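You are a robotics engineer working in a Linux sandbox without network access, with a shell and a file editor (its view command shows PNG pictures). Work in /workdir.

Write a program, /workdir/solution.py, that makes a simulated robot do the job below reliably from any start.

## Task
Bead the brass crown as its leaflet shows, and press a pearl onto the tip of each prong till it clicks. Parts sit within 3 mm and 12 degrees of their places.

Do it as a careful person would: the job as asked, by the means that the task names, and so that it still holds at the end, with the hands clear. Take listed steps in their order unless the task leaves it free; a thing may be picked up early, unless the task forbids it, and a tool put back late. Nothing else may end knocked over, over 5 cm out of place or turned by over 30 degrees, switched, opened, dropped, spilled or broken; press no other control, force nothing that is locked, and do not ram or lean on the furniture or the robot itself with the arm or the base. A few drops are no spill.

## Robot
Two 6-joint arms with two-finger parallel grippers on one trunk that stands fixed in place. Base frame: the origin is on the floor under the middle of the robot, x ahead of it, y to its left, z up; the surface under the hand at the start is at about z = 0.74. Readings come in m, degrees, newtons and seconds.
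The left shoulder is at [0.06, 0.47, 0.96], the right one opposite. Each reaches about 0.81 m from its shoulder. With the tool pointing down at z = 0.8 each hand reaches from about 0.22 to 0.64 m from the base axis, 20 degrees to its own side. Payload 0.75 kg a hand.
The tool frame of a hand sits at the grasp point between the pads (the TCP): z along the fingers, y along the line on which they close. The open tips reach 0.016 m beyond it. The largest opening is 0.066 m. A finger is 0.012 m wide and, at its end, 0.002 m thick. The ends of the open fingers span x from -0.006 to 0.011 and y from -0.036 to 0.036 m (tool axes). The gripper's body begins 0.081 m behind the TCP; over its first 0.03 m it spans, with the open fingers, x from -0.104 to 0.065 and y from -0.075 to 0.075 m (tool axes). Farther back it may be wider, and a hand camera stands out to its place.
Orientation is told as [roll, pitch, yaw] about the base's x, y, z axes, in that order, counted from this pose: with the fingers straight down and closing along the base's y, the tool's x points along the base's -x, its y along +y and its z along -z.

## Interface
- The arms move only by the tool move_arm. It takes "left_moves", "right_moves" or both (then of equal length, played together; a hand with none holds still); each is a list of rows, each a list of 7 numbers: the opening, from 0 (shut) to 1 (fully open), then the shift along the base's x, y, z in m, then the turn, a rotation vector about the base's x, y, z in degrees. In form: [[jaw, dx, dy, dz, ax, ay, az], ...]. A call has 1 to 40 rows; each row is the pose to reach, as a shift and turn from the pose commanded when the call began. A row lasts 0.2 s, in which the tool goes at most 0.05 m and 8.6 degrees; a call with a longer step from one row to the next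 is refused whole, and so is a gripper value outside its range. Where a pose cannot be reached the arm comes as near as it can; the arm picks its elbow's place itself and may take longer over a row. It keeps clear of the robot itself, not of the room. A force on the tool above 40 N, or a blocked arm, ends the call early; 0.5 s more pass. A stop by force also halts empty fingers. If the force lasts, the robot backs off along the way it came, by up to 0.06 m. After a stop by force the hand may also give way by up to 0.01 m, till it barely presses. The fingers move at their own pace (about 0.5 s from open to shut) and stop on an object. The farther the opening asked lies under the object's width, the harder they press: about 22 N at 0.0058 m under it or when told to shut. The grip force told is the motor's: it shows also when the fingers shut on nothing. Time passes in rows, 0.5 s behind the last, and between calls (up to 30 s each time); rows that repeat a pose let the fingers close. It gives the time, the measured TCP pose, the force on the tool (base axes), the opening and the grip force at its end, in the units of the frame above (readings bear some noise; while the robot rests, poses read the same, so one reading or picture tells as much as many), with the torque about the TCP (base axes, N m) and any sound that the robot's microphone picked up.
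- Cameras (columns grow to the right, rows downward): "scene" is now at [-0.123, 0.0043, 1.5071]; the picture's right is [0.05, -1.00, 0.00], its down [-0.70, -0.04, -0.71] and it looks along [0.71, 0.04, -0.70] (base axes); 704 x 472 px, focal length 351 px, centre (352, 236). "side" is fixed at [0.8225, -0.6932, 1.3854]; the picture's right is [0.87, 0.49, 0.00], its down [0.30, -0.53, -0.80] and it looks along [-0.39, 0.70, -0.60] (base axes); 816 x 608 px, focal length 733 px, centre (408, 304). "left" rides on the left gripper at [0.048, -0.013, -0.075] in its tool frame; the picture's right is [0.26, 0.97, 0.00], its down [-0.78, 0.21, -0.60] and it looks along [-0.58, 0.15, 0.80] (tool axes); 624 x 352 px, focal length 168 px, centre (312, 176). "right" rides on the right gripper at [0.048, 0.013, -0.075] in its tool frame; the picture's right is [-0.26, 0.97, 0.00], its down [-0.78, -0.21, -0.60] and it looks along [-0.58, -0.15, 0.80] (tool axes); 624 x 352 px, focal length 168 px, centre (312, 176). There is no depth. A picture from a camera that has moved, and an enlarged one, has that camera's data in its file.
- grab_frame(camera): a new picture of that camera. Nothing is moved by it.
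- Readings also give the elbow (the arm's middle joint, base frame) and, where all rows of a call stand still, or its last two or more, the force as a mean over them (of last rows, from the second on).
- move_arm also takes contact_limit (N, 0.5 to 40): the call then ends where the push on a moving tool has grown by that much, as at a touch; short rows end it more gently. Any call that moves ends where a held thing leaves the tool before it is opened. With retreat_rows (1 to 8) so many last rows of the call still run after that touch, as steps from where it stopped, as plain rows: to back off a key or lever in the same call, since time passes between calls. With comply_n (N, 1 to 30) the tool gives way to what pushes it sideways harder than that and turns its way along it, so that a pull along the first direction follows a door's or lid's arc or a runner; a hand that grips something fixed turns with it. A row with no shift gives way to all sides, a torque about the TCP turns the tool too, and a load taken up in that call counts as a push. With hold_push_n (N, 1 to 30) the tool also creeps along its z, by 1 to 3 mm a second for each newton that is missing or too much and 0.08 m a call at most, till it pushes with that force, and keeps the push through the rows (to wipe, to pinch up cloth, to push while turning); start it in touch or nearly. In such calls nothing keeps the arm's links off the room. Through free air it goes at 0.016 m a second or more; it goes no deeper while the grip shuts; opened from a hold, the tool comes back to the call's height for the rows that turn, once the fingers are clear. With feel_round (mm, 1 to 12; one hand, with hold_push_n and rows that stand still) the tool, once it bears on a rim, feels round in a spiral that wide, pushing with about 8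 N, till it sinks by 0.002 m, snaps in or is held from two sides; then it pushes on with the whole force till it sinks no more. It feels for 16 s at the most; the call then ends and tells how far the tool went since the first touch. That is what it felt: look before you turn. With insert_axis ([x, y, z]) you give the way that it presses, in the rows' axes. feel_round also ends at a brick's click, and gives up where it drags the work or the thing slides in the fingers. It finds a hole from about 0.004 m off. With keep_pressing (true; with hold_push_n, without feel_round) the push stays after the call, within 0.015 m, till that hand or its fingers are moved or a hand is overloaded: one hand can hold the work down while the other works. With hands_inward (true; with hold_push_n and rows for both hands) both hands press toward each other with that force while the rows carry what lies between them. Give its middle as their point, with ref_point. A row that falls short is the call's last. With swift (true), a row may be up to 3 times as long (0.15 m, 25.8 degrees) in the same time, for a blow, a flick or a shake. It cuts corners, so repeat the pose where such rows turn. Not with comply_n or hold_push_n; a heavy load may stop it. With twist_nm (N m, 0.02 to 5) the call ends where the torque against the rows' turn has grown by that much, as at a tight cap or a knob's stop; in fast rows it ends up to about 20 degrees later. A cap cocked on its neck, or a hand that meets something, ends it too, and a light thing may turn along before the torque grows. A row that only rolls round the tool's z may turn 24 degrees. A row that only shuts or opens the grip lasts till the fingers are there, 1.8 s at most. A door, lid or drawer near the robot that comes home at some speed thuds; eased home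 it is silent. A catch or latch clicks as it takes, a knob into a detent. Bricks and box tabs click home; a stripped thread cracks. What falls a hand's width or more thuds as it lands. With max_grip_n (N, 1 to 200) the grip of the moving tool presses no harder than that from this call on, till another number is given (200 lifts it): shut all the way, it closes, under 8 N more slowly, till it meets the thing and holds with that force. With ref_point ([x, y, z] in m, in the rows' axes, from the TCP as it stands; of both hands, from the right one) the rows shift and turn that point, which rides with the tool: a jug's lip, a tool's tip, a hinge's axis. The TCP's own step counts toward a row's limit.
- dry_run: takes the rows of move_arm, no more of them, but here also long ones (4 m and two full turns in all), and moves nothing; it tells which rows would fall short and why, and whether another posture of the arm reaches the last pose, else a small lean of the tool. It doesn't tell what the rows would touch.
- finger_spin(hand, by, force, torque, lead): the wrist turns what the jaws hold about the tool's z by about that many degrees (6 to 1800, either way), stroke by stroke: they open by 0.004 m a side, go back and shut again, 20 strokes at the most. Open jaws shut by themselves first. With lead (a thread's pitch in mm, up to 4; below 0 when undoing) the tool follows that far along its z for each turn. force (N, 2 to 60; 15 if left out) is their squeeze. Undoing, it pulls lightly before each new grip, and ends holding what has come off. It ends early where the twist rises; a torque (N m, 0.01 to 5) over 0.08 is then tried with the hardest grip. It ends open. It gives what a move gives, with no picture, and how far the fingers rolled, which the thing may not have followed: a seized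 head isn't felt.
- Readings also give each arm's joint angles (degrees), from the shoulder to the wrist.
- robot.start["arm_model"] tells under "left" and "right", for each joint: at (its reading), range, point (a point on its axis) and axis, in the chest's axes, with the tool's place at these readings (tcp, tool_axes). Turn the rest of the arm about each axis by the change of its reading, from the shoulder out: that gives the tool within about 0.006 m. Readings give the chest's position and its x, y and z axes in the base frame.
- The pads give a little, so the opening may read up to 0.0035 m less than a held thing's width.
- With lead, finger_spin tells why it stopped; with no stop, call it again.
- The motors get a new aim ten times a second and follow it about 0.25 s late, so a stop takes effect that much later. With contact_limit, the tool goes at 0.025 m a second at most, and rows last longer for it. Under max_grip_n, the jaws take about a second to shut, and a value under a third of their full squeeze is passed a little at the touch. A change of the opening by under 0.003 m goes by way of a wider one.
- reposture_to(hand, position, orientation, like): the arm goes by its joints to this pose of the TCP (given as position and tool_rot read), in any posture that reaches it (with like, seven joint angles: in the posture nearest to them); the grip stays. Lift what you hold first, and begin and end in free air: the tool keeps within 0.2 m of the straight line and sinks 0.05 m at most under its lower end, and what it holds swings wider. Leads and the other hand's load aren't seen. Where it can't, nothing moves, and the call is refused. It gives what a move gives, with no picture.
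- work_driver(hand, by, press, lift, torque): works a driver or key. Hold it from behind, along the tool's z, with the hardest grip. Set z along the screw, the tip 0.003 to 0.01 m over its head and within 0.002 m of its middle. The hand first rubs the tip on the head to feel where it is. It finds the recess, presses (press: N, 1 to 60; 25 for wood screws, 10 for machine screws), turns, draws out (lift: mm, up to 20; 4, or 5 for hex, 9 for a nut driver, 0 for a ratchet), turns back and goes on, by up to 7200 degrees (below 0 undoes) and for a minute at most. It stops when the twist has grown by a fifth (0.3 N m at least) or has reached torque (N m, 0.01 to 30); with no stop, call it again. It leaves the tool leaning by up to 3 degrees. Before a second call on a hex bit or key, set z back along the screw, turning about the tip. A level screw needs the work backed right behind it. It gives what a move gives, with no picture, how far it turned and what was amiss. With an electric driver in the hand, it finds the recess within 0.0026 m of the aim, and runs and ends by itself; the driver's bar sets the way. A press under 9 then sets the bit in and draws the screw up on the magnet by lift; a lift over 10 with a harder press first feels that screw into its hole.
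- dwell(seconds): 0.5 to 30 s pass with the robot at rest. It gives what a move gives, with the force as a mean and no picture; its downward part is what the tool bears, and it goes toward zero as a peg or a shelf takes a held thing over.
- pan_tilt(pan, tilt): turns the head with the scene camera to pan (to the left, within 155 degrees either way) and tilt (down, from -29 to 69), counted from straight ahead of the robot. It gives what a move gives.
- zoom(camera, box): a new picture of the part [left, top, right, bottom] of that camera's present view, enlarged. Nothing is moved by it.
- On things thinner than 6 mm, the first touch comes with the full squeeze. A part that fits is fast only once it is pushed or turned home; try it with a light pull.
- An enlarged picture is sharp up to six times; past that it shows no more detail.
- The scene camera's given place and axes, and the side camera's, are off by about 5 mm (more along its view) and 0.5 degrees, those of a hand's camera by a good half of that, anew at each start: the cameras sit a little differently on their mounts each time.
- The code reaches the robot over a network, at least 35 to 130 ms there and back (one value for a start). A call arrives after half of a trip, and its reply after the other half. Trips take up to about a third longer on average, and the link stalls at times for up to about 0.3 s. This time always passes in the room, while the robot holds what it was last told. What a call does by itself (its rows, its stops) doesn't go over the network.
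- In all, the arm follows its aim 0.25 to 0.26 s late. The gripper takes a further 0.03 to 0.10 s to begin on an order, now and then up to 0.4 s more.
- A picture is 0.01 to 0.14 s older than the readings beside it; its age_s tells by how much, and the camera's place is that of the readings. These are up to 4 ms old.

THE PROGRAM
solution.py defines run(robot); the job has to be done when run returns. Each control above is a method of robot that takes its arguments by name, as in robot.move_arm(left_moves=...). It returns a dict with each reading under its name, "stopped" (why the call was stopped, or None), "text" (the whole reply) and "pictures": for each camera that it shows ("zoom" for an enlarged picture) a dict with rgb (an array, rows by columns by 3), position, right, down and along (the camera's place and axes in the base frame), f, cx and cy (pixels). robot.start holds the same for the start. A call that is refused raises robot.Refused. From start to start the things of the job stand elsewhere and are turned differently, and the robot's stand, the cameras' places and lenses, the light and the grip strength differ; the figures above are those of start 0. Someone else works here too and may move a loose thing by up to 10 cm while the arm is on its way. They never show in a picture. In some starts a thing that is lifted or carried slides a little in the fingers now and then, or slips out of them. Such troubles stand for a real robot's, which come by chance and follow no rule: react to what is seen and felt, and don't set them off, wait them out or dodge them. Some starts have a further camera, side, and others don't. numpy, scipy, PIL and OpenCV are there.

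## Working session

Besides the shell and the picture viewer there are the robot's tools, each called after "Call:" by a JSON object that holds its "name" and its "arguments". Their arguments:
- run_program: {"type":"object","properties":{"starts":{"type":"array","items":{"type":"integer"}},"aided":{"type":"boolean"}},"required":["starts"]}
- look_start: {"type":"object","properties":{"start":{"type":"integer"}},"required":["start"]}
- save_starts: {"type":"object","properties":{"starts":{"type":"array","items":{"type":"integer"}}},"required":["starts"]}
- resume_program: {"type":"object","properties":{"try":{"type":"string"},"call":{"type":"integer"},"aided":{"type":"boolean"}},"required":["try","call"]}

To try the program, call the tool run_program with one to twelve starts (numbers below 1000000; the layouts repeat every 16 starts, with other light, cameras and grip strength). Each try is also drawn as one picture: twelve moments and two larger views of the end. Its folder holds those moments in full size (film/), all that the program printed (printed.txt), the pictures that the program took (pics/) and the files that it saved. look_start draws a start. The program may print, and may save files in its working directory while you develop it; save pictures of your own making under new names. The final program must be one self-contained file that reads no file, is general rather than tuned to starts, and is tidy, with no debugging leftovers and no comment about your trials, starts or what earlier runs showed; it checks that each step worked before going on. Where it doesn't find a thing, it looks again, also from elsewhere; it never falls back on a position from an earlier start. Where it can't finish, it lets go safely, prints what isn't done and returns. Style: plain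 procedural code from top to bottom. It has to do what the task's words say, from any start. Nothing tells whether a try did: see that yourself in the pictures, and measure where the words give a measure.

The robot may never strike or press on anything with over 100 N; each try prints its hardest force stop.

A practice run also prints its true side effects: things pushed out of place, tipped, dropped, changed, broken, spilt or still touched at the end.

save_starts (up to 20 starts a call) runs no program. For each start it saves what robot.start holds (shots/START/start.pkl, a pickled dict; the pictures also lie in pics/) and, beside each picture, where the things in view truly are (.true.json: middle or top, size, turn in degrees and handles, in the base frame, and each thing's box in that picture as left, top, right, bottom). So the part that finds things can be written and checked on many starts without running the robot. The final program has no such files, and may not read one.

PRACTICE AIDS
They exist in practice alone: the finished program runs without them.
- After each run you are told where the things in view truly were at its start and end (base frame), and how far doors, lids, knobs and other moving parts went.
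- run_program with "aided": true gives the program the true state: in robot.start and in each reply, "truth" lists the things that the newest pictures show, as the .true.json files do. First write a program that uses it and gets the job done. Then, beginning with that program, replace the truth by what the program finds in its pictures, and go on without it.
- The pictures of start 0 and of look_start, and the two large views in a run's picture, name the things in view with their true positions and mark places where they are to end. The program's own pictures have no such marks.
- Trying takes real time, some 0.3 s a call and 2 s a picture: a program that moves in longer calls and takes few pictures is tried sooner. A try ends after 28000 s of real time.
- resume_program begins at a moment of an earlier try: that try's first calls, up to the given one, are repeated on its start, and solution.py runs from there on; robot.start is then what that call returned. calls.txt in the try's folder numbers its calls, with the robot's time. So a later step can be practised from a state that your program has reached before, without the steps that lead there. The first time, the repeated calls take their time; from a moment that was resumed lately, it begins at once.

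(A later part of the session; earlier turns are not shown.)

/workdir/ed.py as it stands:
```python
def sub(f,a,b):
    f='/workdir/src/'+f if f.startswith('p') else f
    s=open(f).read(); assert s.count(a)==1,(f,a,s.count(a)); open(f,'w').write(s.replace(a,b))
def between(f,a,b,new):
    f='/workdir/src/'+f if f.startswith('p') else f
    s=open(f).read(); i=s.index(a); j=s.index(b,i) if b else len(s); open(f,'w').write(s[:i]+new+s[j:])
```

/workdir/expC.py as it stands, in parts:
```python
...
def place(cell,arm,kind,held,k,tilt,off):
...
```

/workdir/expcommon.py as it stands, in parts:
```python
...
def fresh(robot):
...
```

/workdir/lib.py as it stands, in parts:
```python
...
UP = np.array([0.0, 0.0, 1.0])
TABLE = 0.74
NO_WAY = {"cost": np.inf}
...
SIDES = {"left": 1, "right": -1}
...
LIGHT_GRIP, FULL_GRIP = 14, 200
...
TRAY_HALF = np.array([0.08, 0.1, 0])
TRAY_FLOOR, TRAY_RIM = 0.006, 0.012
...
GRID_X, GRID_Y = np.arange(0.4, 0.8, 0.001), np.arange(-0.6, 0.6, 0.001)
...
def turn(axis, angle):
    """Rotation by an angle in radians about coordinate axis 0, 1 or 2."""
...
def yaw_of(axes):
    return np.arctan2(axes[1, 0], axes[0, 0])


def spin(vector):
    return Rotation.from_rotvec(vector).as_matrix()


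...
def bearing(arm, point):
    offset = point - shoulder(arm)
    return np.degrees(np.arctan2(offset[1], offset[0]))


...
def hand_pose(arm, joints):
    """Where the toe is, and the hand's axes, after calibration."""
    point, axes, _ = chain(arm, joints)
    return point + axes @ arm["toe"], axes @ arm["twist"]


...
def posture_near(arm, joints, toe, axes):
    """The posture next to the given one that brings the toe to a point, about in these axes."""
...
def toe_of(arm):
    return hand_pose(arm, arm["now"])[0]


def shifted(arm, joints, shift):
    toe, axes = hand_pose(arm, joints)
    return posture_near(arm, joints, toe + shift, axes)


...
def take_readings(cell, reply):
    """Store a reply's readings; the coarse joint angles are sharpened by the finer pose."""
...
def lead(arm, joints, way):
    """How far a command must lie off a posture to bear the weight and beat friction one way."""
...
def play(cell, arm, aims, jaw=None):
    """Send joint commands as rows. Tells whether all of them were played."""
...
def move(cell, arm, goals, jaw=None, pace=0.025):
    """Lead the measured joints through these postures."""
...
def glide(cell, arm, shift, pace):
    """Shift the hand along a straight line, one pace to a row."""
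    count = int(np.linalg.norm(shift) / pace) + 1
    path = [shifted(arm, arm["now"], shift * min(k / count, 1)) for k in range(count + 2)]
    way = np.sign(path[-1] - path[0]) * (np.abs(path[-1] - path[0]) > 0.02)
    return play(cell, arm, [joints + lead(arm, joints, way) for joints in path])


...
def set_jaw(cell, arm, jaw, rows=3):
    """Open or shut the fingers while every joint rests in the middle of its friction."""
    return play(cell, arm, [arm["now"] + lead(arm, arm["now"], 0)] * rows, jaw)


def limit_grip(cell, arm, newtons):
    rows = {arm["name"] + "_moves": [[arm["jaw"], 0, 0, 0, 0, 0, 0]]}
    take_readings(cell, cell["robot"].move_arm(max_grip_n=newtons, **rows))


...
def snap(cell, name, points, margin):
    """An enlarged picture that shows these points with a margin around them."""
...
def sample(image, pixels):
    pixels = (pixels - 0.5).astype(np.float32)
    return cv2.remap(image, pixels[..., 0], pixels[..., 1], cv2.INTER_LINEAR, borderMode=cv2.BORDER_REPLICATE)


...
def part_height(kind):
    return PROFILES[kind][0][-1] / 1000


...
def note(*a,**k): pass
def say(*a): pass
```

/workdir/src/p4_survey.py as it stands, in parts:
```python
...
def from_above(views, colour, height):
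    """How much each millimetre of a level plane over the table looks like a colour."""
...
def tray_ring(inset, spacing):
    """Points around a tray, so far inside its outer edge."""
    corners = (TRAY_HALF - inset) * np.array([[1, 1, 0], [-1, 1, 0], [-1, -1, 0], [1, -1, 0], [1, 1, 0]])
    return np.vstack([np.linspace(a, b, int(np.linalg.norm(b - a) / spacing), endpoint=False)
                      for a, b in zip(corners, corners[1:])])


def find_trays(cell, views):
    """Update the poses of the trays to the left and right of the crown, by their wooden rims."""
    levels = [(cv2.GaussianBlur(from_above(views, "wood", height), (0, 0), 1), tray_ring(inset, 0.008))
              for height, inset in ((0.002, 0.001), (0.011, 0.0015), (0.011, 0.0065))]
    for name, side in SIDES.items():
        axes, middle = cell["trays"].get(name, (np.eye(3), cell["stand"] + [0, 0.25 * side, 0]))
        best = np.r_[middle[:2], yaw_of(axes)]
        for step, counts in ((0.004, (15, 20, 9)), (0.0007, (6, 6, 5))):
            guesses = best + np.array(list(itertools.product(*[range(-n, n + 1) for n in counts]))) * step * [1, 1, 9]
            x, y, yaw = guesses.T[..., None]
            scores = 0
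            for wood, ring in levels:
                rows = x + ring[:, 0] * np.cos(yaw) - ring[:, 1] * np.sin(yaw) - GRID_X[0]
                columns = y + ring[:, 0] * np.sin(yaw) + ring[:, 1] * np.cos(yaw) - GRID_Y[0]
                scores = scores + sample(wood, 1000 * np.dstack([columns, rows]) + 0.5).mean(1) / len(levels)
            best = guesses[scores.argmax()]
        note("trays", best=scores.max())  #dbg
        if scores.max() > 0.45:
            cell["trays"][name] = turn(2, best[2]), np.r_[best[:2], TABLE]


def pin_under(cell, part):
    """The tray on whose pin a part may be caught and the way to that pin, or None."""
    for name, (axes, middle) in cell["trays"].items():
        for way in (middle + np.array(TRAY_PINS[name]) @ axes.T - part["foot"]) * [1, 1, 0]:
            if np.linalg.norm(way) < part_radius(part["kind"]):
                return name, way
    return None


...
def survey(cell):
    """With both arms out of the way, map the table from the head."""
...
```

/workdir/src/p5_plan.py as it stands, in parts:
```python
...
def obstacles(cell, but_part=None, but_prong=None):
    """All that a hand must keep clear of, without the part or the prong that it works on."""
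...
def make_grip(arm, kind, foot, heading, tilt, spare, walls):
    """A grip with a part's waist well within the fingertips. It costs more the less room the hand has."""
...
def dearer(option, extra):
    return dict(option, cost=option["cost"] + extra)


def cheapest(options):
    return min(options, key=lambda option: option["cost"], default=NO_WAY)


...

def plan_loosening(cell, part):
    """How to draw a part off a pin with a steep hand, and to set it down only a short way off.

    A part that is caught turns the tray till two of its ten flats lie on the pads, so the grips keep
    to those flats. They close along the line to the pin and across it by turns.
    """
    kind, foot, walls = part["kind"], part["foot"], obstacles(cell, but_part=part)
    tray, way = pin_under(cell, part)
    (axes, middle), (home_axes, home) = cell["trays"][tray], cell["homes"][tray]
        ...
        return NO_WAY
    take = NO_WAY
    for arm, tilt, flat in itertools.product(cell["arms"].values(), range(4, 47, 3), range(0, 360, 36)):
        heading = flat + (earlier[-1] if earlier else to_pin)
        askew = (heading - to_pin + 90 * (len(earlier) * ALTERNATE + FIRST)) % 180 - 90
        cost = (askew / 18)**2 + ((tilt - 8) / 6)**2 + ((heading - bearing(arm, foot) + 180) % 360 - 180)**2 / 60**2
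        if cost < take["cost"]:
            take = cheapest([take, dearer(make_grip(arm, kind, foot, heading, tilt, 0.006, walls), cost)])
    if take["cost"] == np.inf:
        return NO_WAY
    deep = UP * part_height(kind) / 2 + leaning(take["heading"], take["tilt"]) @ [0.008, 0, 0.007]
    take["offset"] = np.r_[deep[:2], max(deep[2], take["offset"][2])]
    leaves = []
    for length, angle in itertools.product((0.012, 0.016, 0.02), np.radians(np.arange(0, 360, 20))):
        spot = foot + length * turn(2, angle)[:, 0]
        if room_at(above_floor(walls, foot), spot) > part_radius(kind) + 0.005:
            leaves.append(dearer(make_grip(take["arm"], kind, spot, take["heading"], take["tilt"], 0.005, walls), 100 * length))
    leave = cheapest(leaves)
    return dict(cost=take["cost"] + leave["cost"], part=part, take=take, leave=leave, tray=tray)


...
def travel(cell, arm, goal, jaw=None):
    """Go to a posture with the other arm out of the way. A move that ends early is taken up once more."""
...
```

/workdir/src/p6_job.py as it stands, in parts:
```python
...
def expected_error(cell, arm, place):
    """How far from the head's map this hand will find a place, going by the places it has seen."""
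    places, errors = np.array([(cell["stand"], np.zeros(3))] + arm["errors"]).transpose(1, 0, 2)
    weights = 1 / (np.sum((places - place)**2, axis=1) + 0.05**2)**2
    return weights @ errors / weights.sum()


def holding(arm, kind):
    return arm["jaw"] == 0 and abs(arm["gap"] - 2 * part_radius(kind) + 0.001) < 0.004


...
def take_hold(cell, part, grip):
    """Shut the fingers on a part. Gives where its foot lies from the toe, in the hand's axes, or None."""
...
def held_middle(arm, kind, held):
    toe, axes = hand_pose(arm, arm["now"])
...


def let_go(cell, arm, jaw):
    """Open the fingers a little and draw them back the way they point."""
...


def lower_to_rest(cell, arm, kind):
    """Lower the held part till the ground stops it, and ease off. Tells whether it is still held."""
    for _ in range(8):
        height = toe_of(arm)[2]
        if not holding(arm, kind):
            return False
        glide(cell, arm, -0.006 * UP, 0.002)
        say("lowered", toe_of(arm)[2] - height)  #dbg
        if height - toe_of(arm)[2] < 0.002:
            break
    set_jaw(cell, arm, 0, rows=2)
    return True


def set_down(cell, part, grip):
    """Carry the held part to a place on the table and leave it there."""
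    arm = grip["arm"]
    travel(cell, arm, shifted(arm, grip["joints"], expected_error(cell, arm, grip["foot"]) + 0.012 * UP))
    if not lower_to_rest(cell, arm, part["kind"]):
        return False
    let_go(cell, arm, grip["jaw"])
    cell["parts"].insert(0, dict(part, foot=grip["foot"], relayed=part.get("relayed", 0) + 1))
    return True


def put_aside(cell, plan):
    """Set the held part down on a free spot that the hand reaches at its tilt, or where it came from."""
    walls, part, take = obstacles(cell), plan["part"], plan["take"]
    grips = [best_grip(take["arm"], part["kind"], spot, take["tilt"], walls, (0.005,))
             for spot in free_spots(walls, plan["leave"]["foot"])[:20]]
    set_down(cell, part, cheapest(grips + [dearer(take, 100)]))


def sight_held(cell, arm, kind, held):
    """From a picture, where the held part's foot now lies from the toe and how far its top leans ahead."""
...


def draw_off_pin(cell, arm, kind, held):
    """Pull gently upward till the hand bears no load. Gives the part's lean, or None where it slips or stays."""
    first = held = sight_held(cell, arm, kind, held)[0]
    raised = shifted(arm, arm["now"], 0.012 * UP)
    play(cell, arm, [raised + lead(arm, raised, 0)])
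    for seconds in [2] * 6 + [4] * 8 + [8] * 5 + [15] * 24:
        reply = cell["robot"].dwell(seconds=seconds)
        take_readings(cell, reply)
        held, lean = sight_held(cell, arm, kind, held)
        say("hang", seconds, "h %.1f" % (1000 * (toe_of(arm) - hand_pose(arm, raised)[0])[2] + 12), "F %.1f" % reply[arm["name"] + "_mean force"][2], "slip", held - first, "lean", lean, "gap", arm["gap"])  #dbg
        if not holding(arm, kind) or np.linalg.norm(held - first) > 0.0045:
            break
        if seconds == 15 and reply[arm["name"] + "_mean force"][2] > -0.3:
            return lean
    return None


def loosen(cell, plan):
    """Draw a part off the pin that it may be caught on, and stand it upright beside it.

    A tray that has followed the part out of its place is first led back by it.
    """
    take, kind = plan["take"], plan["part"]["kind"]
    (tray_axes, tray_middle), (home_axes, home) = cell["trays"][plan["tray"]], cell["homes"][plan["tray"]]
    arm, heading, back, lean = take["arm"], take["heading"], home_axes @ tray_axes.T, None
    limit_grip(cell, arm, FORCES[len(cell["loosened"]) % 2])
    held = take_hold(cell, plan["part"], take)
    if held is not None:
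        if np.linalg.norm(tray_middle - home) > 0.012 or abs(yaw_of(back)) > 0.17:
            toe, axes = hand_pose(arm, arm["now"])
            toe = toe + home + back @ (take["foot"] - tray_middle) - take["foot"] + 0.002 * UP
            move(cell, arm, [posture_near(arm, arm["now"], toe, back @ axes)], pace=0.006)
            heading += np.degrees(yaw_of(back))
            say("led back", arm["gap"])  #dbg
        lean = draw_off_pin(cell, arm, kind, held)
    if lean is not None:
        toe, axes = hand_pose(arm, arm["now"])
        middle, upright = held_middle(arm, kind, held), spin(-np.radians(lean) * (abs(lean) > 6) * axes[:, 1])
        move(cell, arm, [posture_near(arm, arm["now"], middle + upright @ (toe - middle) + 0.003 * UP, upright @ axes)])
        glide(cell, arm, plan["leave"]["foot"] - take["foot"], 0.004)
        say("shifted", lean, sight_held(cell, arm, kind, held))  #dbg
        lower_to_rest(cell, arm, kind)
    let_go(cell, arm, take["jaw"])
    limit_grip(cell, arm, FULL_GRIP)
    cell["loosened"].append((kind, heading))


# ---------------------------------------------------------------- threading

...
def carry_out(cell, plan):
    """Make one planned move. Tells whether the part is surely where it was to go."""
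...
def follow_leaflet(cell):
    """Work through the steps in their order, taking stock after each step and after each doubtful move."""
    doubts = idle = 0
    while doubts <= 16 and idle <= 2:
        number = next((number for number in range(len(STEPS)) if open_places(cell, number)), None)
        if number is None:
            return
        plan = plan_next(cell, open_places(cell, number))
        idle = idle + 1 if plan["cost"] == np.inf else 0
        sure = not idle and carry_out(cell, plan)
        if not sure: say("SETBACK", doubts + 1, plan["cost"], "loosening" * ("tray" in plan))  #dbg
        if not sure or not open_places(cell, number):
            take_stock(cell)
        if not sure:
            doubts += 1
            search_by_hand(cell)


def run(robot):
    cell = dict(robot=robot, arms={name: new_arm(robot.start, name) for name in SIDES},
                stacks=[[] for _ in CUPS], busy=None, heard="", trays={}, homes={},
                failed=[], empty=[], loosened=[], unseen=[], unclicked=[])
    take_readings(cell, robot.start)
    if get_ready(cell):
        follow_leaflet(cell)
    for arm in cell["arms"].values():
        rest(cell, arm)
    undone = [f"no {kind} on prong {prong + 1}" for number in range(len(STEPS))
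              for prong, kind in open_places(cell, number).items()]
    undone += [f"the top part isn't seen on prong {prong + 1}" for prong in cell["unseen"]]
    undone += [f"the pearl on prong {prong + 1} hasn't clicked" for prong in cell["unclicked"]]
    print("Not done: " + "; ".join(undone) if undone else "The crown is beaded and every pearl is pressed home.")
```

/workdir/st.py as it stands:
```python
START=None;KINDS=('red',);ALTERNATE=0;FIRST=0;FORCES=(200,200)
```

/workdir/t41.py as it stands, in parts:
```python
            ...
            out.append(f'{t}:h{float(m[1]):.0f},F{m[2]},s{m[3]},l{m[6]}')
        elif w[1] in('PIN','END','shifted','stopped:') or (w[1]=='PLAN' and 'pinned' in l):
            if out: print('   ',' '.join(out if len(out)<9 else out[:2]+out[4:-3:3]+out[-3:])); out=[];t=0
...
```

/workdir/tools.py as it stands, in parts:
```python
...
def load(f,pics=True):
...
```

```bash
cd /workdir && python3 - <<'E'
from ed import *
between('p4_survey.py','def find_trays','def pin_under','''def fit_tray(levels, best):
    """The x, y and yaw near these at which a tray's rim shows best, and how well it shows there."""
    for step, counts in ((0.004, (15, 20, 9)), (0.0007, (6, 6, 5))):
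        guesses = best + np.array(list(itertools.product(*[range(-n, n + 1) for n in counts]))) * step * [1, 1, 9]
        x, y, yaw = guesses.T[..., None]
        scores = 0
        for wood, ring in levels:
            rows = x + ring[:, 0] * np.cos(yaw) - ring[:, 1] * np.sin(yaw) - GRID_X[0]
            columns = y + ring[:, 0] * np.sin(yaw) + ring[:, 1] * np.cos(yaw) - GRID_Y[0]
            scores = scores + sample(wood, 1000 * np.dstack([columns, rows]) + 0.5).mean(1) / len(levels)
        best = guesses[scores.argmax()]
    return best, scores.max()


def find_trays(cell, views):
    """Update the poses of the trays to the left and right of the crown, by their wooden rims."""
    levels = [(cv2.GaussianBlur(from_above(views, "wood", height), (0, 0), 1), tray_ring(inset, 0.008))
              for height, inset in ((0.002, 0.001), (0.011, 0.0015), (0.011, 0.0065))]
    for name, side in SIDES.items():
        axes, middle = cell["trays"].get(name, (np.eye(3), cell["stand"] + [0, 0.25 * side, 0]))
        for turned in (0, 0.6, -0.6):
            (x, y, yaw), score = fit_tray(levels, np.r_[middle[:2], yaw_of(axes) + turned])
            note("trays", best=score)  #dbg
            if score > 0.45:
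                cell["trays"][name] = turn(2, yaw), np.array([x, y, TABLE])
                break


def strayed(cell, name, distance, angle):
    """Whether a tray lies farther from its first place than this, or is turned by more degrees."""
    (axes, middle), (home_axes, home) = cell["trays"][name], cell["homes"][name]
    return np.linalg.norm(middle - home) > distance or abs(np.degrees(yaw_of(home_axes.T @ axes))) > angle


''')
between('p5_plan.py','def plan_loosening','    if take["cost"] == np.inf:','''def plan_return(cell, name):
    """A grip on a tray's rim, as wide as for a pearl, both where the tray is and where it belongs."""
    walls, options = obstacles(cell), []
    for arm, edge, along, way, tilt in itertools.product(cell["arms"].values(), range(4), (-0.04, 0, 0.04), (90, -90),
                                                         (7, 16, 25, 34)):
        side = turn(2, edge * np.pi / 2)
        spot = side @ [TRAY_HALF[edge % 2] - 0.004, along, TRAY_RIM - 0.002]
        take, leave = (make_grip(arm, "pearl", middle + axes @ spot, np.degrees(yaw_of(axes @ side)) + way, tilt, 0.007, walls)
                       for axes, middle in (cell["trays"][name], cell["homes"][name]))
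        if take["cost"] + leave["cost"] < np.inf:
            winding = np.abs(take["joints"] - leave["joints"]).max() + np.abs(take["joints"][3::2]).max() / 2
            cost = take["cost"] + leave["cost"] + (tilt / 12)**2 + (winding / 40)**2 + 20 * abs(along)
            options.append(dict(cost=cost, take=take, leave=leave))
    return cheapest(options)


def plan_loosening(cell, part):
    """How to draw a part off a pin with a steep hand, and to set it down only a short way off.

    A part that is caught turns the tray till two of its ten flats lie on the pads, so the grips keep
    to those flats. By turns they close firmly along the line to the pin and lightly across it.
    """
    kind, foot, walls = part["kind"], part["foot"], obstacles(cell, but_part=part)
    tray, way = pin_under(cell, part)
    tries, take = cell["loosened"].count(kind), NO_WAY
    if tries >= 14 or strayed(cell, tray, 0.04, 25):
        return NO_WAY
    for arm, tilt, flat in itertools.product(cell["arms"].values(), range(4, 47, 3), range(0, 360, 36)):
        heading, askew = np.degrees(np.arctan2(way[1], way[0])) + flat, (flat + 90 * tries) % 180 - 90
        cost = (askew / 18)**2 + ((tilt - 8) / 6)**2 + ((heading - bearing(arm, foot) + 180) % 360 - 180)**2 / 60**2
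        if cost < take["cost"]:
            take = cheapest([take, dearer(make_grip(arm, kind, foot, heading, tilt, 0.006, walls), cost)])
''')
sub('p5_plan.py','[0.008, 0, 0.007]','[0.0077, 0, 0.0072]')
sub('p5_plan.py','take=take, leave=leave, tray=tray)','take=take, leave=leave, tray=tray,\n                force=LIGHT_GRIP if tries % 2 else FULL_GRIP)')
between('p6_job.py','def lower_to_rest','def put_aside','''def touch_down(cell, arm):
    """Lower the hand till the ground stops it or what it holds, and ease off."""
    for _ in range(8):
        height, gap = toe_of(arm)[2], arm["gap"]
        glide(cell, arm, -0.006 * UP, 0.002)
        say("lowered", toe_of(arm)[2] - height)  #dbg
        if height - toe_of(arm)[2] < 0.002 or gap - arm["gap"] > 0.004:
            break
    set_jaw(cell, arm, arm["jaw"], rows=2)


def set_down(cell, part, grip):
    """Carry the held part to a place on the table and leave it there."""
    arm = grip["arm"]
    travel(cell, arm, shifted(arm, grip["joints"], expected_error(cell, arm, grip["foot"]) + 0.012 * UP))
    if holding(arm, part["kind"]):
        touch_down(cell, arm)
    if not holding(arm, part["kind"]):
        return False
    let_go(cell, arm, grip["jaw"])
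    cell["parts"].insert(0, dict(part, foot=grip["foot"], relayed=part.get("relayed", 0) + 1))
    return True


''')
between('p6_job.py','def draw_off_pin','# ---------------------------------------------------------------- threading','''def slipping(arm, kind, first, held):
    """Whether the held part has crept far on the pads, or near to their front edge."""
    middle = held + hand_pose(arm, arm["now"])[1].T @ UP * part_height(kind) / 2
    return not holding(arm, kind) or np.linalg.norm(held - first) > 0.0045 or middle[0] < -0.01


def draw_off_pin(cell, arm, kind, held):
    """Pull gently upward till the hand bears no load. Gives the part's lean, or None where it slips or stays."""
    first = held = sight_held(cell, arm, kind, held)[0]
    if slipping(arm, kind, first, held):
        return None
    raised = shifted(arm, arm["now"], 0.012 * UP)
    play(cell, arm, [raised + lead(arm, raised, 0)])
    for seconds in [1] * 4 + [2] * 4 + [4] * 8 + [8] * 5 + [15] * 30:
        reply = cell["robot"].dwell(seconds=seconds)
        take_readings(cell, reply)
        held, lean = sight_held(cell, arm, kind, held)
        say("hang", seconds, "h %.1f" % (1000 * (toe_of(arm) - hand_pose(arm, raised)[0])[2] + 12), "F %.1f" % reply[arm["name"] + "_mean force"][2], "slip", held - first, "lean", lean, "gap", arm["gap"])  #dbg
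        if slipping(arm, kind, first, held):
            break
        if seconds == 15 and reply[arm["name"] + "_mean force"][2] > -0.3:
            return lean
    return None


def loosen(cell, plan):
    """Draw a part off the pin that it may be caught on, and stand it upright beside it."""
    take, kind = plan["take"], plan["part"]["kind"]
    arm = take["arm"]
    cell["loosened"].append(kind)
    limit_grip(cell, arm, plan["force"])
    held = take_hold(cell, plan["part"], take)
    lean = None if held is None else draw_off_pin(cell, arm, kind, held)
    if lean is not None:
        toe, axes = hand_pose(arm, arm["now"])
        middle, upright = held_middle(arm, kind, held), spin(-np.radians(lean) * (abs(lean) > 6) * axes[:, 1])
        move(cell, arm, [posture_near(arm, arm["now"], middle + upright @ (toe - middle) + 0.003 * UP, upright @ axes)])
        glide(cell, arm, plan["leave"]["foot"] - take["foot"], 0.004)
        say("shifted", lean, sight_held(cell, arm, kind, held))  #dbg
        touch_down(cell, arm)
    let_go(cell, arm, take["jaw"])
    limit_grip(cell, arm, FULL_GRIP)


def return_tray(cell, name):
    """Take a tray that has followed a caught part by its rim, and slide it back to its place."""
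    for _ in range(3):
        survey(cell)
        say("TRAY", cell["trays"][name][1] - cell["homes"][name][1], "%.0f" % np.degrees(yaw_of(cell["homes"][name][0].T @ cell["trays"][name][0])))  #dbg
        plan = plan_return(cell, name) if strayed(cell, name, 0.025, 14) else NO_WAY
        if plan["cost"] == np.inf:
            return
        take, arm = plan["take"], plan["take"]["arm"]
        travel(cell, arm, shifted(arm, take["joints"], expected_error(cell, arm, take["foot"]) + 0.015 * UP), take["jaw"])
        touch_down(cell, arm)
        set_jaw(cell, arm, 0, rows=4)
        say("RIM", take["foot"], "%d %d %.1f" % (take["heading"], take["tilt"], plan["cost"]), arm["gap"], toe_of(arm))  #dbg
        snap(cell, arm["name"], toe_of(arm), 0.05)  #dbg
        if 0.004 < arm["gap"] < 0.012:
            toe, _ = hand_pose(arm, take["joints"])
            move(cell, arm, [shifted(arm, plan["leave"]["joints"], toe_of(arm) - toe)], pace=0.005)
        let_go(cell, arm, take["jaw"])


''')
sub('p6_job.py','''        loosen(cell, plan)
''','''        loosen(cell, plan)
        return_tray(cell, plan["tray"])
''')
sub('p6_job.py','''        lower_to_rest(cell, arm, part["kind"])
        let_go(cell, arm, plan["take"]["jaw"])''','''        touch_down(cell, arm)
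        let_go(cell, arm, plan["take"]["jaw"])''')
sub('p6_job.py','''        if not sure:
            doubts += 1
''','''        if not sure:
            doubts += "tray" not in plan
''')
sub('p6_job.py','while doubts <= 16 and','while doubts <= 12 and')
sub('p6_job.py','''    print("Not done: "''','''    undone += [f"the {name} tray isn't back in its place" for name in cell["trays"] if strayed(cell, name, 0.05, 30)]
    print("Not done: "''')
E
grep -n lower_to_rest src/*.py
cat > expL.py <<'E'
def run(robot):
    cell = fresh(robot)
    for attempt in range(11):
        pinned = [p for p in cell["parts"] if p["kind"] in KINDS and pin_under(cell, p)]
        if not pinned: break
        say("PIN", pin_under(cell, pinned[0])[1])
        plan = plan_loosening(cell, pinned[0])
        if plan["cost"] == np.inf: break
        carry_out(cell, plan)
    say("END", len(pinned))
    print(attempt, len(pinned), [t["tilt"] for t in robot.truth if t["name"].split()[0] in KINDS])
E
sed -i "s/in('PIN','END',/in('PIN','END','TRAY','RIM',/" t41.py
echo "KINDS=('red',)" > st.py
sed -i 's/strayed(cell, name, 0.025, 14)/strayed(cell, name, *STRAY)/' src/p6_job.py; echo "STRAY=(0.012,7)" >> st.py
python3 build.py dev expcommon.py st.py expL.py; python3 build.py lib; python3 - <<'E'
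from tools import *
import time
c=pickle.load(open('runs/058_start53/cell.pkl','rb'))
ax,m=c['trays']['left']
for d,a in (((0.02,0.01,0),13),((0.04,0.03,0),45),((-0.03,0.02,0),-25)):
    c['trays']['left']=turn(2,np.radians(a))@ax,m+d; t=time.time(); p=plan_return(c,'left')
    print(p['cost'],p['take']['foot'],p['take']['heading'],p['take']['tilt'],p['take']['joints'].round(),p['leave']['joints'].round(),time.time()-t)
E
```

```text
1.1800793877153626 [0.5225 0.1878 0.75  ] -72.87470387505809 7 [ 30.  50.  69.   6.  56. -46.] [ 30.  46.  77.   7.  53. -60.] 0.2478961944580078
2.156237344213471 [0.5654 0.1727 0.75  ] -40.87470387505809 7 [ 30.  58.  52.   1.  63. -11.] [ 30.  46.  77.   7.  53. -60.] 0.2718353271484375
1.676310036967454 [0.6167 0.2956 0.75  ] -20.87470387505806 7 [17. 57. 54.  0. 62. -4.] [18. 55. 58. -3. 60. 24.] 0.2706887722015381
```

```bash
cd /workdir && ls && wc -l src/*.py && cat st.py && cat expL.py && cat expcommon.py
```

```text
a.txt
an1.py
an10.py
an11.py
an12.py
an13.py
an14.py
an2.py
an3.py
an4.py
an5.py
an6.py
an7.py
an8.py
an9.py
b.txt
ba2.pkl
band.pkl
body.py
build.py
cells0.pkl
cells1.pkl
close.pkl
ed.py
exp.py
expA.py
expB.py
expC.py
expD.py
expE.py
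expF.py
expG.py
expH.py
expI.py
expJ.py
expK.py
expL.py
expM.py
expN.py
expO.py
expP.py
expQ.py
expR.py
expS.py
expcommon.py
kin.py
lib.py
mont.py
pics
plot.py
pnp.pkl
runs
shots
show.sh
slides.pkl
sol_safe.py
solution.py
src
src_v1
src_v2
src_v3
src_v4
src_v5
st.py
start0
sv.pkl
t1.py
t10.py
t11.py
t12.py
t13.py
t14.py
t14a.txt
t14b.txt
t15.py
t16.py
t17.py
t18.py
t19.py
t2.py
t20.py
t21.py
t22.py
t23.py
t24.py
t25.py
t26.py
t27.py
t28.py
t29.py
t3.py
t30.py
t31.py
t32.py
t33.py
t34.py
t35.py
t36.py
t37.py
t38.py
t39.py
t4.py
t40.py
t41.py
t42.py
t43.py
t44.py
t45.py
t5.py
t6.py
t7.py
t8.py
t9.py
tiles.pkl
tiles2.pkl
tools.py
vis0.py
   31 src/dev.py
   81 src/p0_head.py
  280 src/p1_arm.py
  350 src/p2_vision.py
   81 src/p3_setup.py
  212 src/p4_survey.py
  229 src/p5_plan.py
  427 src/p6_job.py
 1691 total
KINDS=('red',)
STRAY=(0.012,7)
def run(robot):
    cell = fresh(robot)
    for attempt in range(11):
        pinned = [p for p in cell["parts"] if p["kind"] in KINDS and pin_under(cell, p)]
        if not pinned: break
        say("PIN", pin_under(cell, pinned[0])[1])
        plan = plan_loosening(cell, pinned[0])
        if plan["cost"] == np.inf: break
        carry_out(cell, plan)
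    say("END", len(pinned))
    print(attempt, len(pinned), [t["tilt"] for t in robot.truth if t["name"].split()[0] in KINDS])

import pickle, glob
STIFFNESS = np.array([43, 265, 227, 10.4, 37, 10.4])
def pushing(arm, joints, force):
    return np.degrees(np.degrees(chain(arm, joints)[2][:3]).T @ force / STIFFNESS)

def tell(cell, tag, arm, toe, name="red"):
    t = [t for t in cell["robot"].truth or [] if t["name"].startswith(name)]
    t = min(t, key=lambda t: np.linalg.norm(np.array(t["centre"]) - toe), default={})
    say(tag, toe_of(arm) - toe, "gap", arm["gap"], t.get("centre"), "tilt", t.get("tilt"), "yaw", t.get("yaw"), t.get("foot_top_z"), cell.get("F"))

def look(cell, arm, scene=False):
    cell["F"] = cell["reply"].get(arm["name"] + "_force")
    snap(cell, arm["name"], toe_of(arm), 0.035)
    if scene: snap(cell, "scene", cell["trays"]["left"][1], 0.13)

def restore(robot, start):
    cell = pickle.load(open(sorted(glob.glob(f"/workdir/runs/*_start{start}/cell.pkl"))[0], "rb"))
    cell["robot"] = robot
    for k, v in dict(homes=dict(cell["trays"]), empty=[], loosened=[], unseen=[], unclicked=[]).items(): cell.setdefault(k, v)
    return cell

def fresh(robot):
    cell = dict(robot=robot, arms={name: new_arm(robot.start, name) for name in SIDES},
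                stacks=[[] for _ in CUPS], busy=None, heard="", trays={}, homes={}, empty=[], loosened=[], failed=[], unseen=[], unclicked=[])
    take_readings(cell, robot.start)
    assert get_ready(cell)
    pickle.dump({k: v for k, v in cell.items() if k not in ("robot", "reply")}, open("cell.pkl", "wb"))
    say("ready")
    return cell
```

```bash
cd /workdir && cat src/p6_job.py
```

```text
# ---------------------------------------------------------------- picking up and setting down

def locate(view, kind, foot, reach):
    """The foot of an upright part near this place in a hand's picture, or None."""
    pose, _ = slide(view, part_outline, kind, (np.eye(3), foot), reach)
    pose, share = fit_part(view, kind, pose)
    inner = project(view, pose[1] + 0.6 * part_body(kind) + 0.2 * part_height(kind) * UP)
    likeness = sample(view["maps"]["white" if kind == "pearl" else kind], inner[None]).mean()
    note("locate", kind=kind, guess=foot, foot=pose[1], share=share, likeness=likeness)  #dbg
    return pose[1] if share > 0.25 and likeness > 0.4 else None


def expected_error(cell, arm, place):
    """How far from the head's map this hand will find a place, going by the places it has seen."""
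    places, errors = np.array([(cell["stand"], np.zeros(3))] + arm["errors"]).transpose(1, 0, 2)
    weights = 1 / (np.sum((places - place)**2, axis=1) + 0.05**2)**2
    return weights @ errors / weights.sum()


def holding(arm, kind):
    return arm["jaw"] == 0 and abs(arm["gap"] - 2 * part_radius(kind) + 0.001) < 0.004


def reach_for(cell, part, grip):
    """Lead the open fingers around a part by sight. Gives its foot as the hand sees it, or None."""
    arm, kind = grip["arm"], part["kind"]
    foot = part["foot"] + expected_error(cell, arm, part["foot"])
    travel(cell, arm, shifted(arm, grip["joints"], foot - part["foot"] + 0.033 * UP), grip["jaw"])
    for reach in (part.get("doubt", 0.022), 0.008, 0.008, 0.008, 0.008, 0.008):
        view = snap(cell, arm["name"], foot + UP * part_height(kind) / 2, reach + part_radius(kind) + 0.004)
        hide_hand(view, arm)
        foot = locate(view, kind, foot, reach)
        if foot is None:
            cell["empty"].append(part["foot"])
            return None
        goal, directions = foot + grip["offset"], hand_directions(arm)
        error = goal - toe_of(arm)
        say("see", kind, directions @ error)  #dbg
        if error[2] > -0.008:
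            settle(cell, arm, goal, directions, (0.001, 0.0005, 0.0009), tries=4)
            say("before grip", directions @ (goal - toe_of(arm)))  #dbg
            if np.all(np.abs(directions @ (goal - toe_of(arm))) < (0.0022, 0.0017, 0.0022)):
                return foot
        elif np.linalg.norm(error[:2]) > 0.003:
            move(cell, arm, [shifted(arm, arm["now"], error + 0.024 * UP)], pace=0.012)
        else:
            glide(cell, arm, error + 0.002 * UP, 0.005)
    return None


def take_hold(cell, part, grip):
    """Shut the fingers on a part. Gives where its foot lies from the toe, in the hand's axes, or None."""
    arm = grip["arm"]
    foot = reach_for(cell, part, grip)
    if foot is not None:
        arm["errors"].append((part["foot"], foot - part["foot"]))
        set_jaw(cell, arm, 0, rows=4)
        say("gap", arm["gap"])  #dbg
        if holding(arm, part["kind"]):
            toe, axes = hand_pose(arm, arm["now"])
            cell["parts"] = [other for other in cell["parts"] if other is not part]
            return axes.T @ (foot - toe) * [1, 0, 1]
        set_jaw(cell, arm, grip["jaw"])
    cell["failed"].append((part["foot"], arm["name"], grip["heading"]))
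    return None


def held_middle(arm, kind, held):
    toe, axes = hand_pose(arm, arm["now"])
    return toe + axes @ held + UP * part_height(kind) / 2


def let_go(cell, arm, jaw):
    """Open the fingers a little and draw them back the way they point."""
    set_jaw(cell, arm, jaw, rows=4)
    move(cell, arm, [shifted(arm, arm["now"], 0.01 * UP - 0.02 * hand_pose(arm, arm["now"])[1][:, 2])], pace=0.008)


def touch_down(cell, arm):
    """Lower the hand till the ground stops it or what it holds, and ease off."""
    for _ in range(8):
        height, gap = toe_of(arm)[2], arm["gap"]
        glide(cell, arm, -0.006 * UP, 0.002)
        say("lowered", toe_of(arm)[2] - height)  #dbg
        if height - toe_of(arm)[2] < 0.002 or gap - arm["gap"] > 0.004:
            break
    set_jaw(cell, arm, arm["jaw"], rows=2)


def set_down(cell, part, grip):
    """Carry the held part to a place on the table and leave it there."""
    arm = grip["arm"]
    travel(cell, arm, shifted(arm, grip["joints"], expected_error(cell, arm, grip["foot"]) + 0.012 * UP))
    if holding(arm, part["kind"]):
        touch_down(cell, arm)
    if not holding(arm, part["kind"]):
        return False
    let_go(cell, arm, grip["jaw"])
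    cell["parts"].insert(0, dict(part, foot=grip["foot"], relayed=part.get("relayed", 0) + 1))
    return True


def put_aside(cell, plan):
    """Set the held part down on a free spot that the hand reaches at its tilt, or where it came from."""
    walls, part, take = obstacles(cell), plan["part"], plan["take"]
    grips = [best_grip(take["arm"], part["kind"], spot, take["tilt"], walls, (0.005,))
             for spot in free_spots(walls, plan["leave"]["foot"])[:20]]
    set_down(cell, part, cheapest(grips + [dearer(take, 100)]))


def sight_held(cell, arm, kind, held):
    """From a picture, where the held part's foot now lies from the toe and how far its top leans ahead."""
    toe, axes = hand_pose(arm, arm["now"])
    view = snap(cell, arm["name"], held_middle(arm, kind, held), 0.025)
    (_, foot), _ = fit_part(view, kind, (np.eye(3), toe + axes @ held), (3, 1, 0.3))
    return axes.T @ (foot - toe), 0 if kind == "pearl" else lean_of(view, kind, foot, axes[:, 1])


def slipping(arm, kind, first, held):
    """Whether the held part has crept far on the pads, or near to their front edge."""
    middle = held + hand_pose(arm, arm["now"])[1].T @ UP * part_height(kind) / 2
    return not holding(arm, kind) or np.linalg.norm(held - first) > 0.0045 or middle[0] < -0.01


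def draw_off_pin(cell, arm, kind, held):
    """Pull gently upward till the hand bears no load. Gives the part's lean, or None where it slips or stays."""
    first = held = sight_held(cell, arm, kind, held)[0]
    if slipping(arm, kind, first, held):
        return None
    raised = shifted(arm, arm["now"], 0.012 * UP)
    play(cell, arm, [raised + lead(arm, raised, 0)])
    for seconds in [1] * 4 + [2] * 4 + [4] * 8 + [8] * 5 + [15] * 30:
        reply = cell["robot"].dwell(seconds=seconds)
        take_readings(cell, reply)
        held, lean = sight_held(cell, arm, kind, held)
        say("hang", seconds, "h %.1f" % (1000 * (toe_of(arm) - hand_pose(arm, raised)[0])[2] + 12), "F %.1f" % reply[arm["name"] + "_mean force"][2], "slip", held - first, "lean", lean, "gap", arm["gap"])  #dbg
        if slipping(arm, kind, first, held):
            break
        if seconds == 15 and reply[arm["name"] + "_mean force"][2] > -0.3:
            return lean
    return None


def loosen(cell, plan):
    """Draw a part off the pin that it may be caught on, and stand it upright beside it."""
    take, kind = plan["take"], plan["part"]["kind"]
    arm = take["arm"]
    cell["loosened"].append(kind)
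    limit_grip(cell, arm, plan["force"])
    held = take_hold(cell, plan["part"], take)
    lean = None if held is None else draw_off_pin(cell, arm, kind, held)
    if lean is not None:
        toe, axes = hand_pose(arm, arm["now"])
        middle, upright = held_middle(arm, kind, held), spin(-np.radians(lean) * (abs(lean) > 6) * axes[:, 1])
        move(cell, arm, [posture_near(arm, arm["now"], middle + upright @ (toe - middle) + 0.003 * UP, upright @ axes)])
        glide(cell, arm, plan["leave"]["foot"] - take["foot"], 0.004)
        say("shifted", lean, sight_held(cell, arm, kind, held))  #dbg
        touch_down(cell, arm)
    let_go(cell, arm, take["jaw"])
    limit_grip(cell, arm, FULL_GRIP)


def return_tray(cell, name):
    """Take a tray that has followed a caught part by its rim, and slide it back to its place."""
    for _ in range(3):
        survey(cell)
        say("TRAY", cell["trays"][name][1] - cell["homes"][name][1], "%.0f" % np.degrees(yaw_of(cell["homes"][name][0].T @ cell["trays"][name][0])))  #dbg
        plan = plan_return(cell, name) if strayed(cell, name, *STRAY) else NO_WAY
        if plan["cost"] == np.inf:
            return
        take, arm = plan["take"], plan["take"]["arm"]
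        travel(cell, arm, shifted(arm, take["joints"], expected_error(cell, arm, take["foot"]) + 0.015 * UP), take["jaw"])
        touch_down(cell, arm)
        set_jaw(cell, arm, 0, rows=4)
        say("RIM", take["foot"], "%d %d %.1f" % (take["heading"], take["tilt"], plan["cost"]), arm["gap"], toe_of(arm))  #dbg
        snap(cell, arm["name"], toe_of(arm), 0.05)  #dbg
        if 0.004 < arm["gap"] < 0.012:
            toe, _ = hand_pose(arm, take["joints"])
            move(cell, arm, [shifted(arm, plan["leave"]["joints"], toe_of(arm) - toe)], pace=0.005)
        let_go(cell, arm, take["jaw"])


# ---------------------------------------------------------------- threading

def hide_threaded(cell, view, crown):
    for kind, foot in threaded(cell, crown):
        hide(view, 1.1 * part_body(kind) + foot)


def sight_prong(cell, arm, load):
    """From one picture, update where the part lies in the hand and where the crown stands."""
    if not holding(arm, load["kind"]):
        return False
    kind, crown = load["kind"], load["crown"]
    toe, axes = hand_pose(arm, arm["now"])
    cups = crown[1] + CUPS[np.abs(np.arange(7) - np.clip(load["prong"], 2, 4)) <= 2] @ crown[0].T
    lens = camera(cell, arm["name"])
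    cups = cups[(cups - lens["eye"]) @ lens["axes"][:, 2] > 0.06]
    view = snap(cell, arm["name"], np.vstack([cups - 0.01 * UP, toe]), 0.018)
    (_, foot), share = fit_part(view, kind, (np.eye(3), toe + axes @ load["held"]), (3, 1, 0.3), sizes=(0,))
    note("track", foot=foot, share=share, shift=axes.T @ (foot - toe) - load["held"])  #dbg
    hide_hand(view, arm)
    hide(view, part_body(kind) + foot)
    hide_threaded(cell, view, crown)
    crown = find_crown(view, crown, 0.012)
    if share < 0.28 or crown is None:
        say("NO SIGHT", share, crown is None)  #dbg
        return False
    load.update(held=axes.T @ (foot - toe), crown=crown)
    return True


def from_tip(arm, load):
    """How far the held part's foot is ahead of its prong's tip, beside it and above it."""
    toe, axes = hand_pose(arm, arm["now"])
    return hand_directions(arm) @ (toe + axes @ load["held"] - prong_tip(load["crown"], load["prong"]))


def line_up(cell, arm, load, ahead):
    """Bring the held part over its prong's tip by sight, so far ahead of it."""
    for _ in range(6):
        if not sight_prong(cell, arm, load):
            return False
        say("over", from_tip(arm, load), "held", load["held"])  #dbg
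        error, directions = np.array([ahead, 0, 0.003]) - from_tip(arm, load), hand_directions(arm)
        settled = settle(cell, arm, toe_of(arm) + error @ directions, directions, (0.0005, 0.0005, 0.0012))
        if settled and np.linalg.norm(error) < 0.0025:
            say("aligned", from_tip(arm, load))  #dbg
            return True
    return False


def clicked(cell):
    return "snap" in cell["heard"] or "click" in cell["heard"]


def lower_onto_tip(cell, arm, load):
    """Lower the held part gently. Tells whether the prong's tip is then inside it."""
    for depth in (0.004 if load["kind"] == "pearl" else 0.005, 0.006):
        glide(cell, arm, -UP * (from_tip(arm, load)[2] + depth), 0.002)
        if clicked(cell):
            say("clicked on the way")  #dbg
            return True
        if not sight_prong(cell, arm, load):
            return False
        offset = from_tip(arm, load)
        say("lowered", offset, "held", load["held"])  #dbg
        if offset[2] > -0.0018 or np.linalg.norm(offset[:2]) > 0.003:
            return False
        if offset[2] < -0.0034:
            return True
    return False


def start_on_prong(cell, arm, load):
    """Get the prong's tip into the held part. After a miss, aim a little nearer or farther."""
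    for ahead in (0, -0.001, 0.001, -0.002, 0.002):
        if not line_up(cell, arm, load, ahead):
            break
        if lower_onto_tip(cell, arm, load):
            return True
        glide(cell, arm, UP * (0.006 - from_tip(arm, load)[2]), 0.003)
    glide(cell, arm, 0.012 * UP, 0.003)
    return False


def press_home(cell, arm, load):
    """Lean on the held pearl till it clicks. Swaying the hand straightens one that sits askew."""
    step = np.array([0, 0.2, 0, 0, 0, 0])
    for direction, angle in ((None, 0), (None, 0), (1, 8), (0, 6), (1, 14)):
        if clicked(cell):
            break
        if direction is None:
            play(cell, arm, [arm["aim"] + step * k for k in (1, 2, 2)])
        else:
            sway(cell, arm, held_middle(arm, "pearl", load["held"]), hand_directions(arm)[direction], angle, 5)
        say("pressed", direction, angle, cell["heard"].strip(), cell["reply"][arm["name"] + "_force"])  #dbg
    set_jaw(cell, arm, 0, rows=2)
    return clicked(cell)


def comes_off(cell, arm, load):
    """Pull lightly at a pearl that gave no click. One that holds to its prong is lowered again."""
    glide(cell, arm, 0.007 * UP, 0.002)
    loose = sight_prong(cell, arm, load) and from_tip(arm, load)[2] > -0.0055
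    say("NO CLICK", loose, from_tip(arm, load), load["held"])  #dbg
    glide(cell, arm, (0.014 if loose else -0.005) * UP, 0.002)
    return loose


def thread(cell, kind, grip, held, prong):
    """Put the held part onto a prong: a bead down to its seat, a pearl till it clicks."""
    arm, tip = grip["arm"], prong_tip(cell["crown"], prong)
    load = dict(kind=kind, held=held, prong=prong, crown=cell["crown"])
    travel(cell, arm, shifted(arm, grip["joints"], tip + 0.012 * UP - grip["foot"]))
    cell["heard"] = ""
    if not start_on_prong(cell, arm, load):
        return False
    if kind != "pearl":
        glide(cell, arm, UP * min(grip["foot"][2] - tip[2] - from_tip(arm, load)[2], -0.003), 0.003)
    elif not press_home(cell, arm, load):
        if comes_off(cell, arm, load):
            return False
        cell["unclicked"].append(prong)
    let_go(cell, arm, grip["jaw"])
    cell["stacks"][prong].append(kind)
    return True


# ---------------------------------------------------------------- the job

def get_ready(cell):
    """Calibrate the cameras and the hands against the crown. Each gets several views to do it from."""
    for arm in cell["arms"].values():
        found = any(calibrate_fingers(cell, arm, tilt) for tilt in (15, 25, 5, 35))
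        move(cell, arm, [rest_posture(arm)])
        if not found:
            return False
    if not any(calibrate_head(cell, tilt) for tilt in (48, 42, 54)):
        return False
    survey(cell)
    return all(any(calibrate_hand(cell, cell["arms"][name], tilt) for tilt in (38, 46, 32))
               for name in ("right", "left"))


def inspect_crown(cell):
    """Find the crown anew from the head. Gives the prongs whose top part isn't seen on them."""
    for arm in cell["arms"].values():
        rest(cell, arm)
    for reach in (0.012, 0.12):
        view = snap(cell, "scene", cell["crown"][1], 0.08 + reach)
        hide_threaded(cell, view, cell["crown"])
        seen = find_crown(view, cell["crown"], reach)
        if seen is not None:
            break
    else:
        return [prong for prong, stack in enumerate(cell["stacks"]) if stack]
    cell["crown"] = turn(2, yaw_of(seen[0])), onto_level(view, project(view, seen[1]), TABLE + CUP_HEIGHT)
    bare = []
    for prong, stack in enumerate(cell["stacks"]):
        for kind in stack[-1:]:
            spots = seat(seen, prong, stack[:-1]) + 0.4 * part_body(kind) + 0.3 * part_height(kind) * UP
            likeness = sample(view["maps"]["white" if kind == "pearl" else kind], project(view, spots)[None]).mean()
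            note("inspect", prong=prong, kind=kind, likeness=likeness)  #dbg
            if likeness < 0.3:
                say("NOT SEEN", prong, kind, likeness)  #dbg
                bare.append(prong)
    return bare


def take_stock(cell):
    """Look over the crown and the table. A part that lies about instead of on its prong is wanted again."""
    bare = inspect_crown(cell)
    survey(cell)
    cell["unseen"] = []
    for prong in bare:
        if surplus(cell, cell["parts"], cell["stacks"][prong][-1]) > 0:
            cell["stacks"][prong].pop()
        else:
            cell["unseen"].append(prong)


def carry_out(cell, plan):
    """Make one planned move. Tells whether the part is surely where it was to go."""
    part, arm = plan["part"], plan["take"]["arm"]
    say("PLAN", arm["name"], part["kind"], part["foot"], plan.get("prong", plan["leave"]["foot"]), "tilt", plan["take"]["tilt"], "room", plan["take"]["room"], plan["leave"]["room"], "pinned %.0f" % plan["take"]["heading"] if "tray" in plan else "")  #dbg
    note("plan", plan={k: ({a: b for a, b in v.items() if a != "arm"} if isinstance(v, dict) else v) for k, v in plan.items()}, hand=arm["name"])  #dbg
    if "tray" in plan:
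        loosen(cell, plan)
        return_tray(cell, plan["tray"])
        return False
    held = take_hold(cell, part, plan["take"])
    if held is None:
        return False
    if not glide(cell, arm, 0.016 * UP, 0.005):
        touch_down(cell, arm)
        let_go(cell, arm, plan["take"]["jaw"])
        return False
    if "prong" not in plan:
        return set_down(cell, part, plan["leave"])
    if thread(cell, part["kind"], plan["leave"], held, plan["prong"]):
        return True
    if holding(arm, part["kind"]):
        put_aside(cell, plan)
    return False


def open_places(cell, number):
    """What the leaflet's step with this number still wants, by prong."""
    return {prong: kind for prong, kind in STEPS[number].items()
            if len(cell["stacks"][prong]) < sum(prong in step for step in STEPS[:number + 1])}


def follow_leaflet(cell):
    """Work through the steps in their order, taking stock after each step and after each doubtful move."""
    doubts = idle = 0
    while doubts <= 12 and idle <= 2:
        number = next((number for number in range(len(STEPS)) if open_places(cell, number)), None)
        if number is None:
            return
        plan = plan_next(cell, open_places(cell, number))
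        idle = idle + 1 if plan["cost"] == np.inf else 0
        sure = not idle and carry_out(cell, plan)
        if not sure: say("SETBACK", doubts + 1, plan["cost"], "loosening" * ("tray" in plan))  #dbg
        if not sure or not open_places(cell, number):
            take_stock(cell)
        if not sure:
            doubts += "tray" not in plan
            search_by_hand(cell)


def run(robot):
    cell = dict(robot=robot, arms={name: new_arm(robot.start, name) for name in SIDES},
                stacks=[[] for _ in CUPS], busy=None, heard="", trays={}, homes={},
                failed=[], empty=[], loosened=[], unseen=[], unclicked=[])
    take_readings(cell, robot.start)
    if get_ready(cell):
        follow_leaflet(cell)
    for arm in cell["arms"].values():
        rest(cell, arm)
    undone = [f"no {kind} on prong {prong + 1}" for number in range(len(STEPS))
              for prong, kind in open_places(cell, number).items()]
    undone += [f"the top part isn't seen on prong {prong + 1}" for prong in cell["unseen"]]
    undone += [f"the pearl on prong {prong + 1} hasn't clicked" for prong in cell["unclicked"]]
    undone += [f"the {name} tray isn't back in its place" for name in cell["trays"] if strayed(cell, name, 0.05, 30)]
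    print("Not done: " + "; ".join(undone) if undone else "The crown is beaded and every pearl is pressed home.")
```

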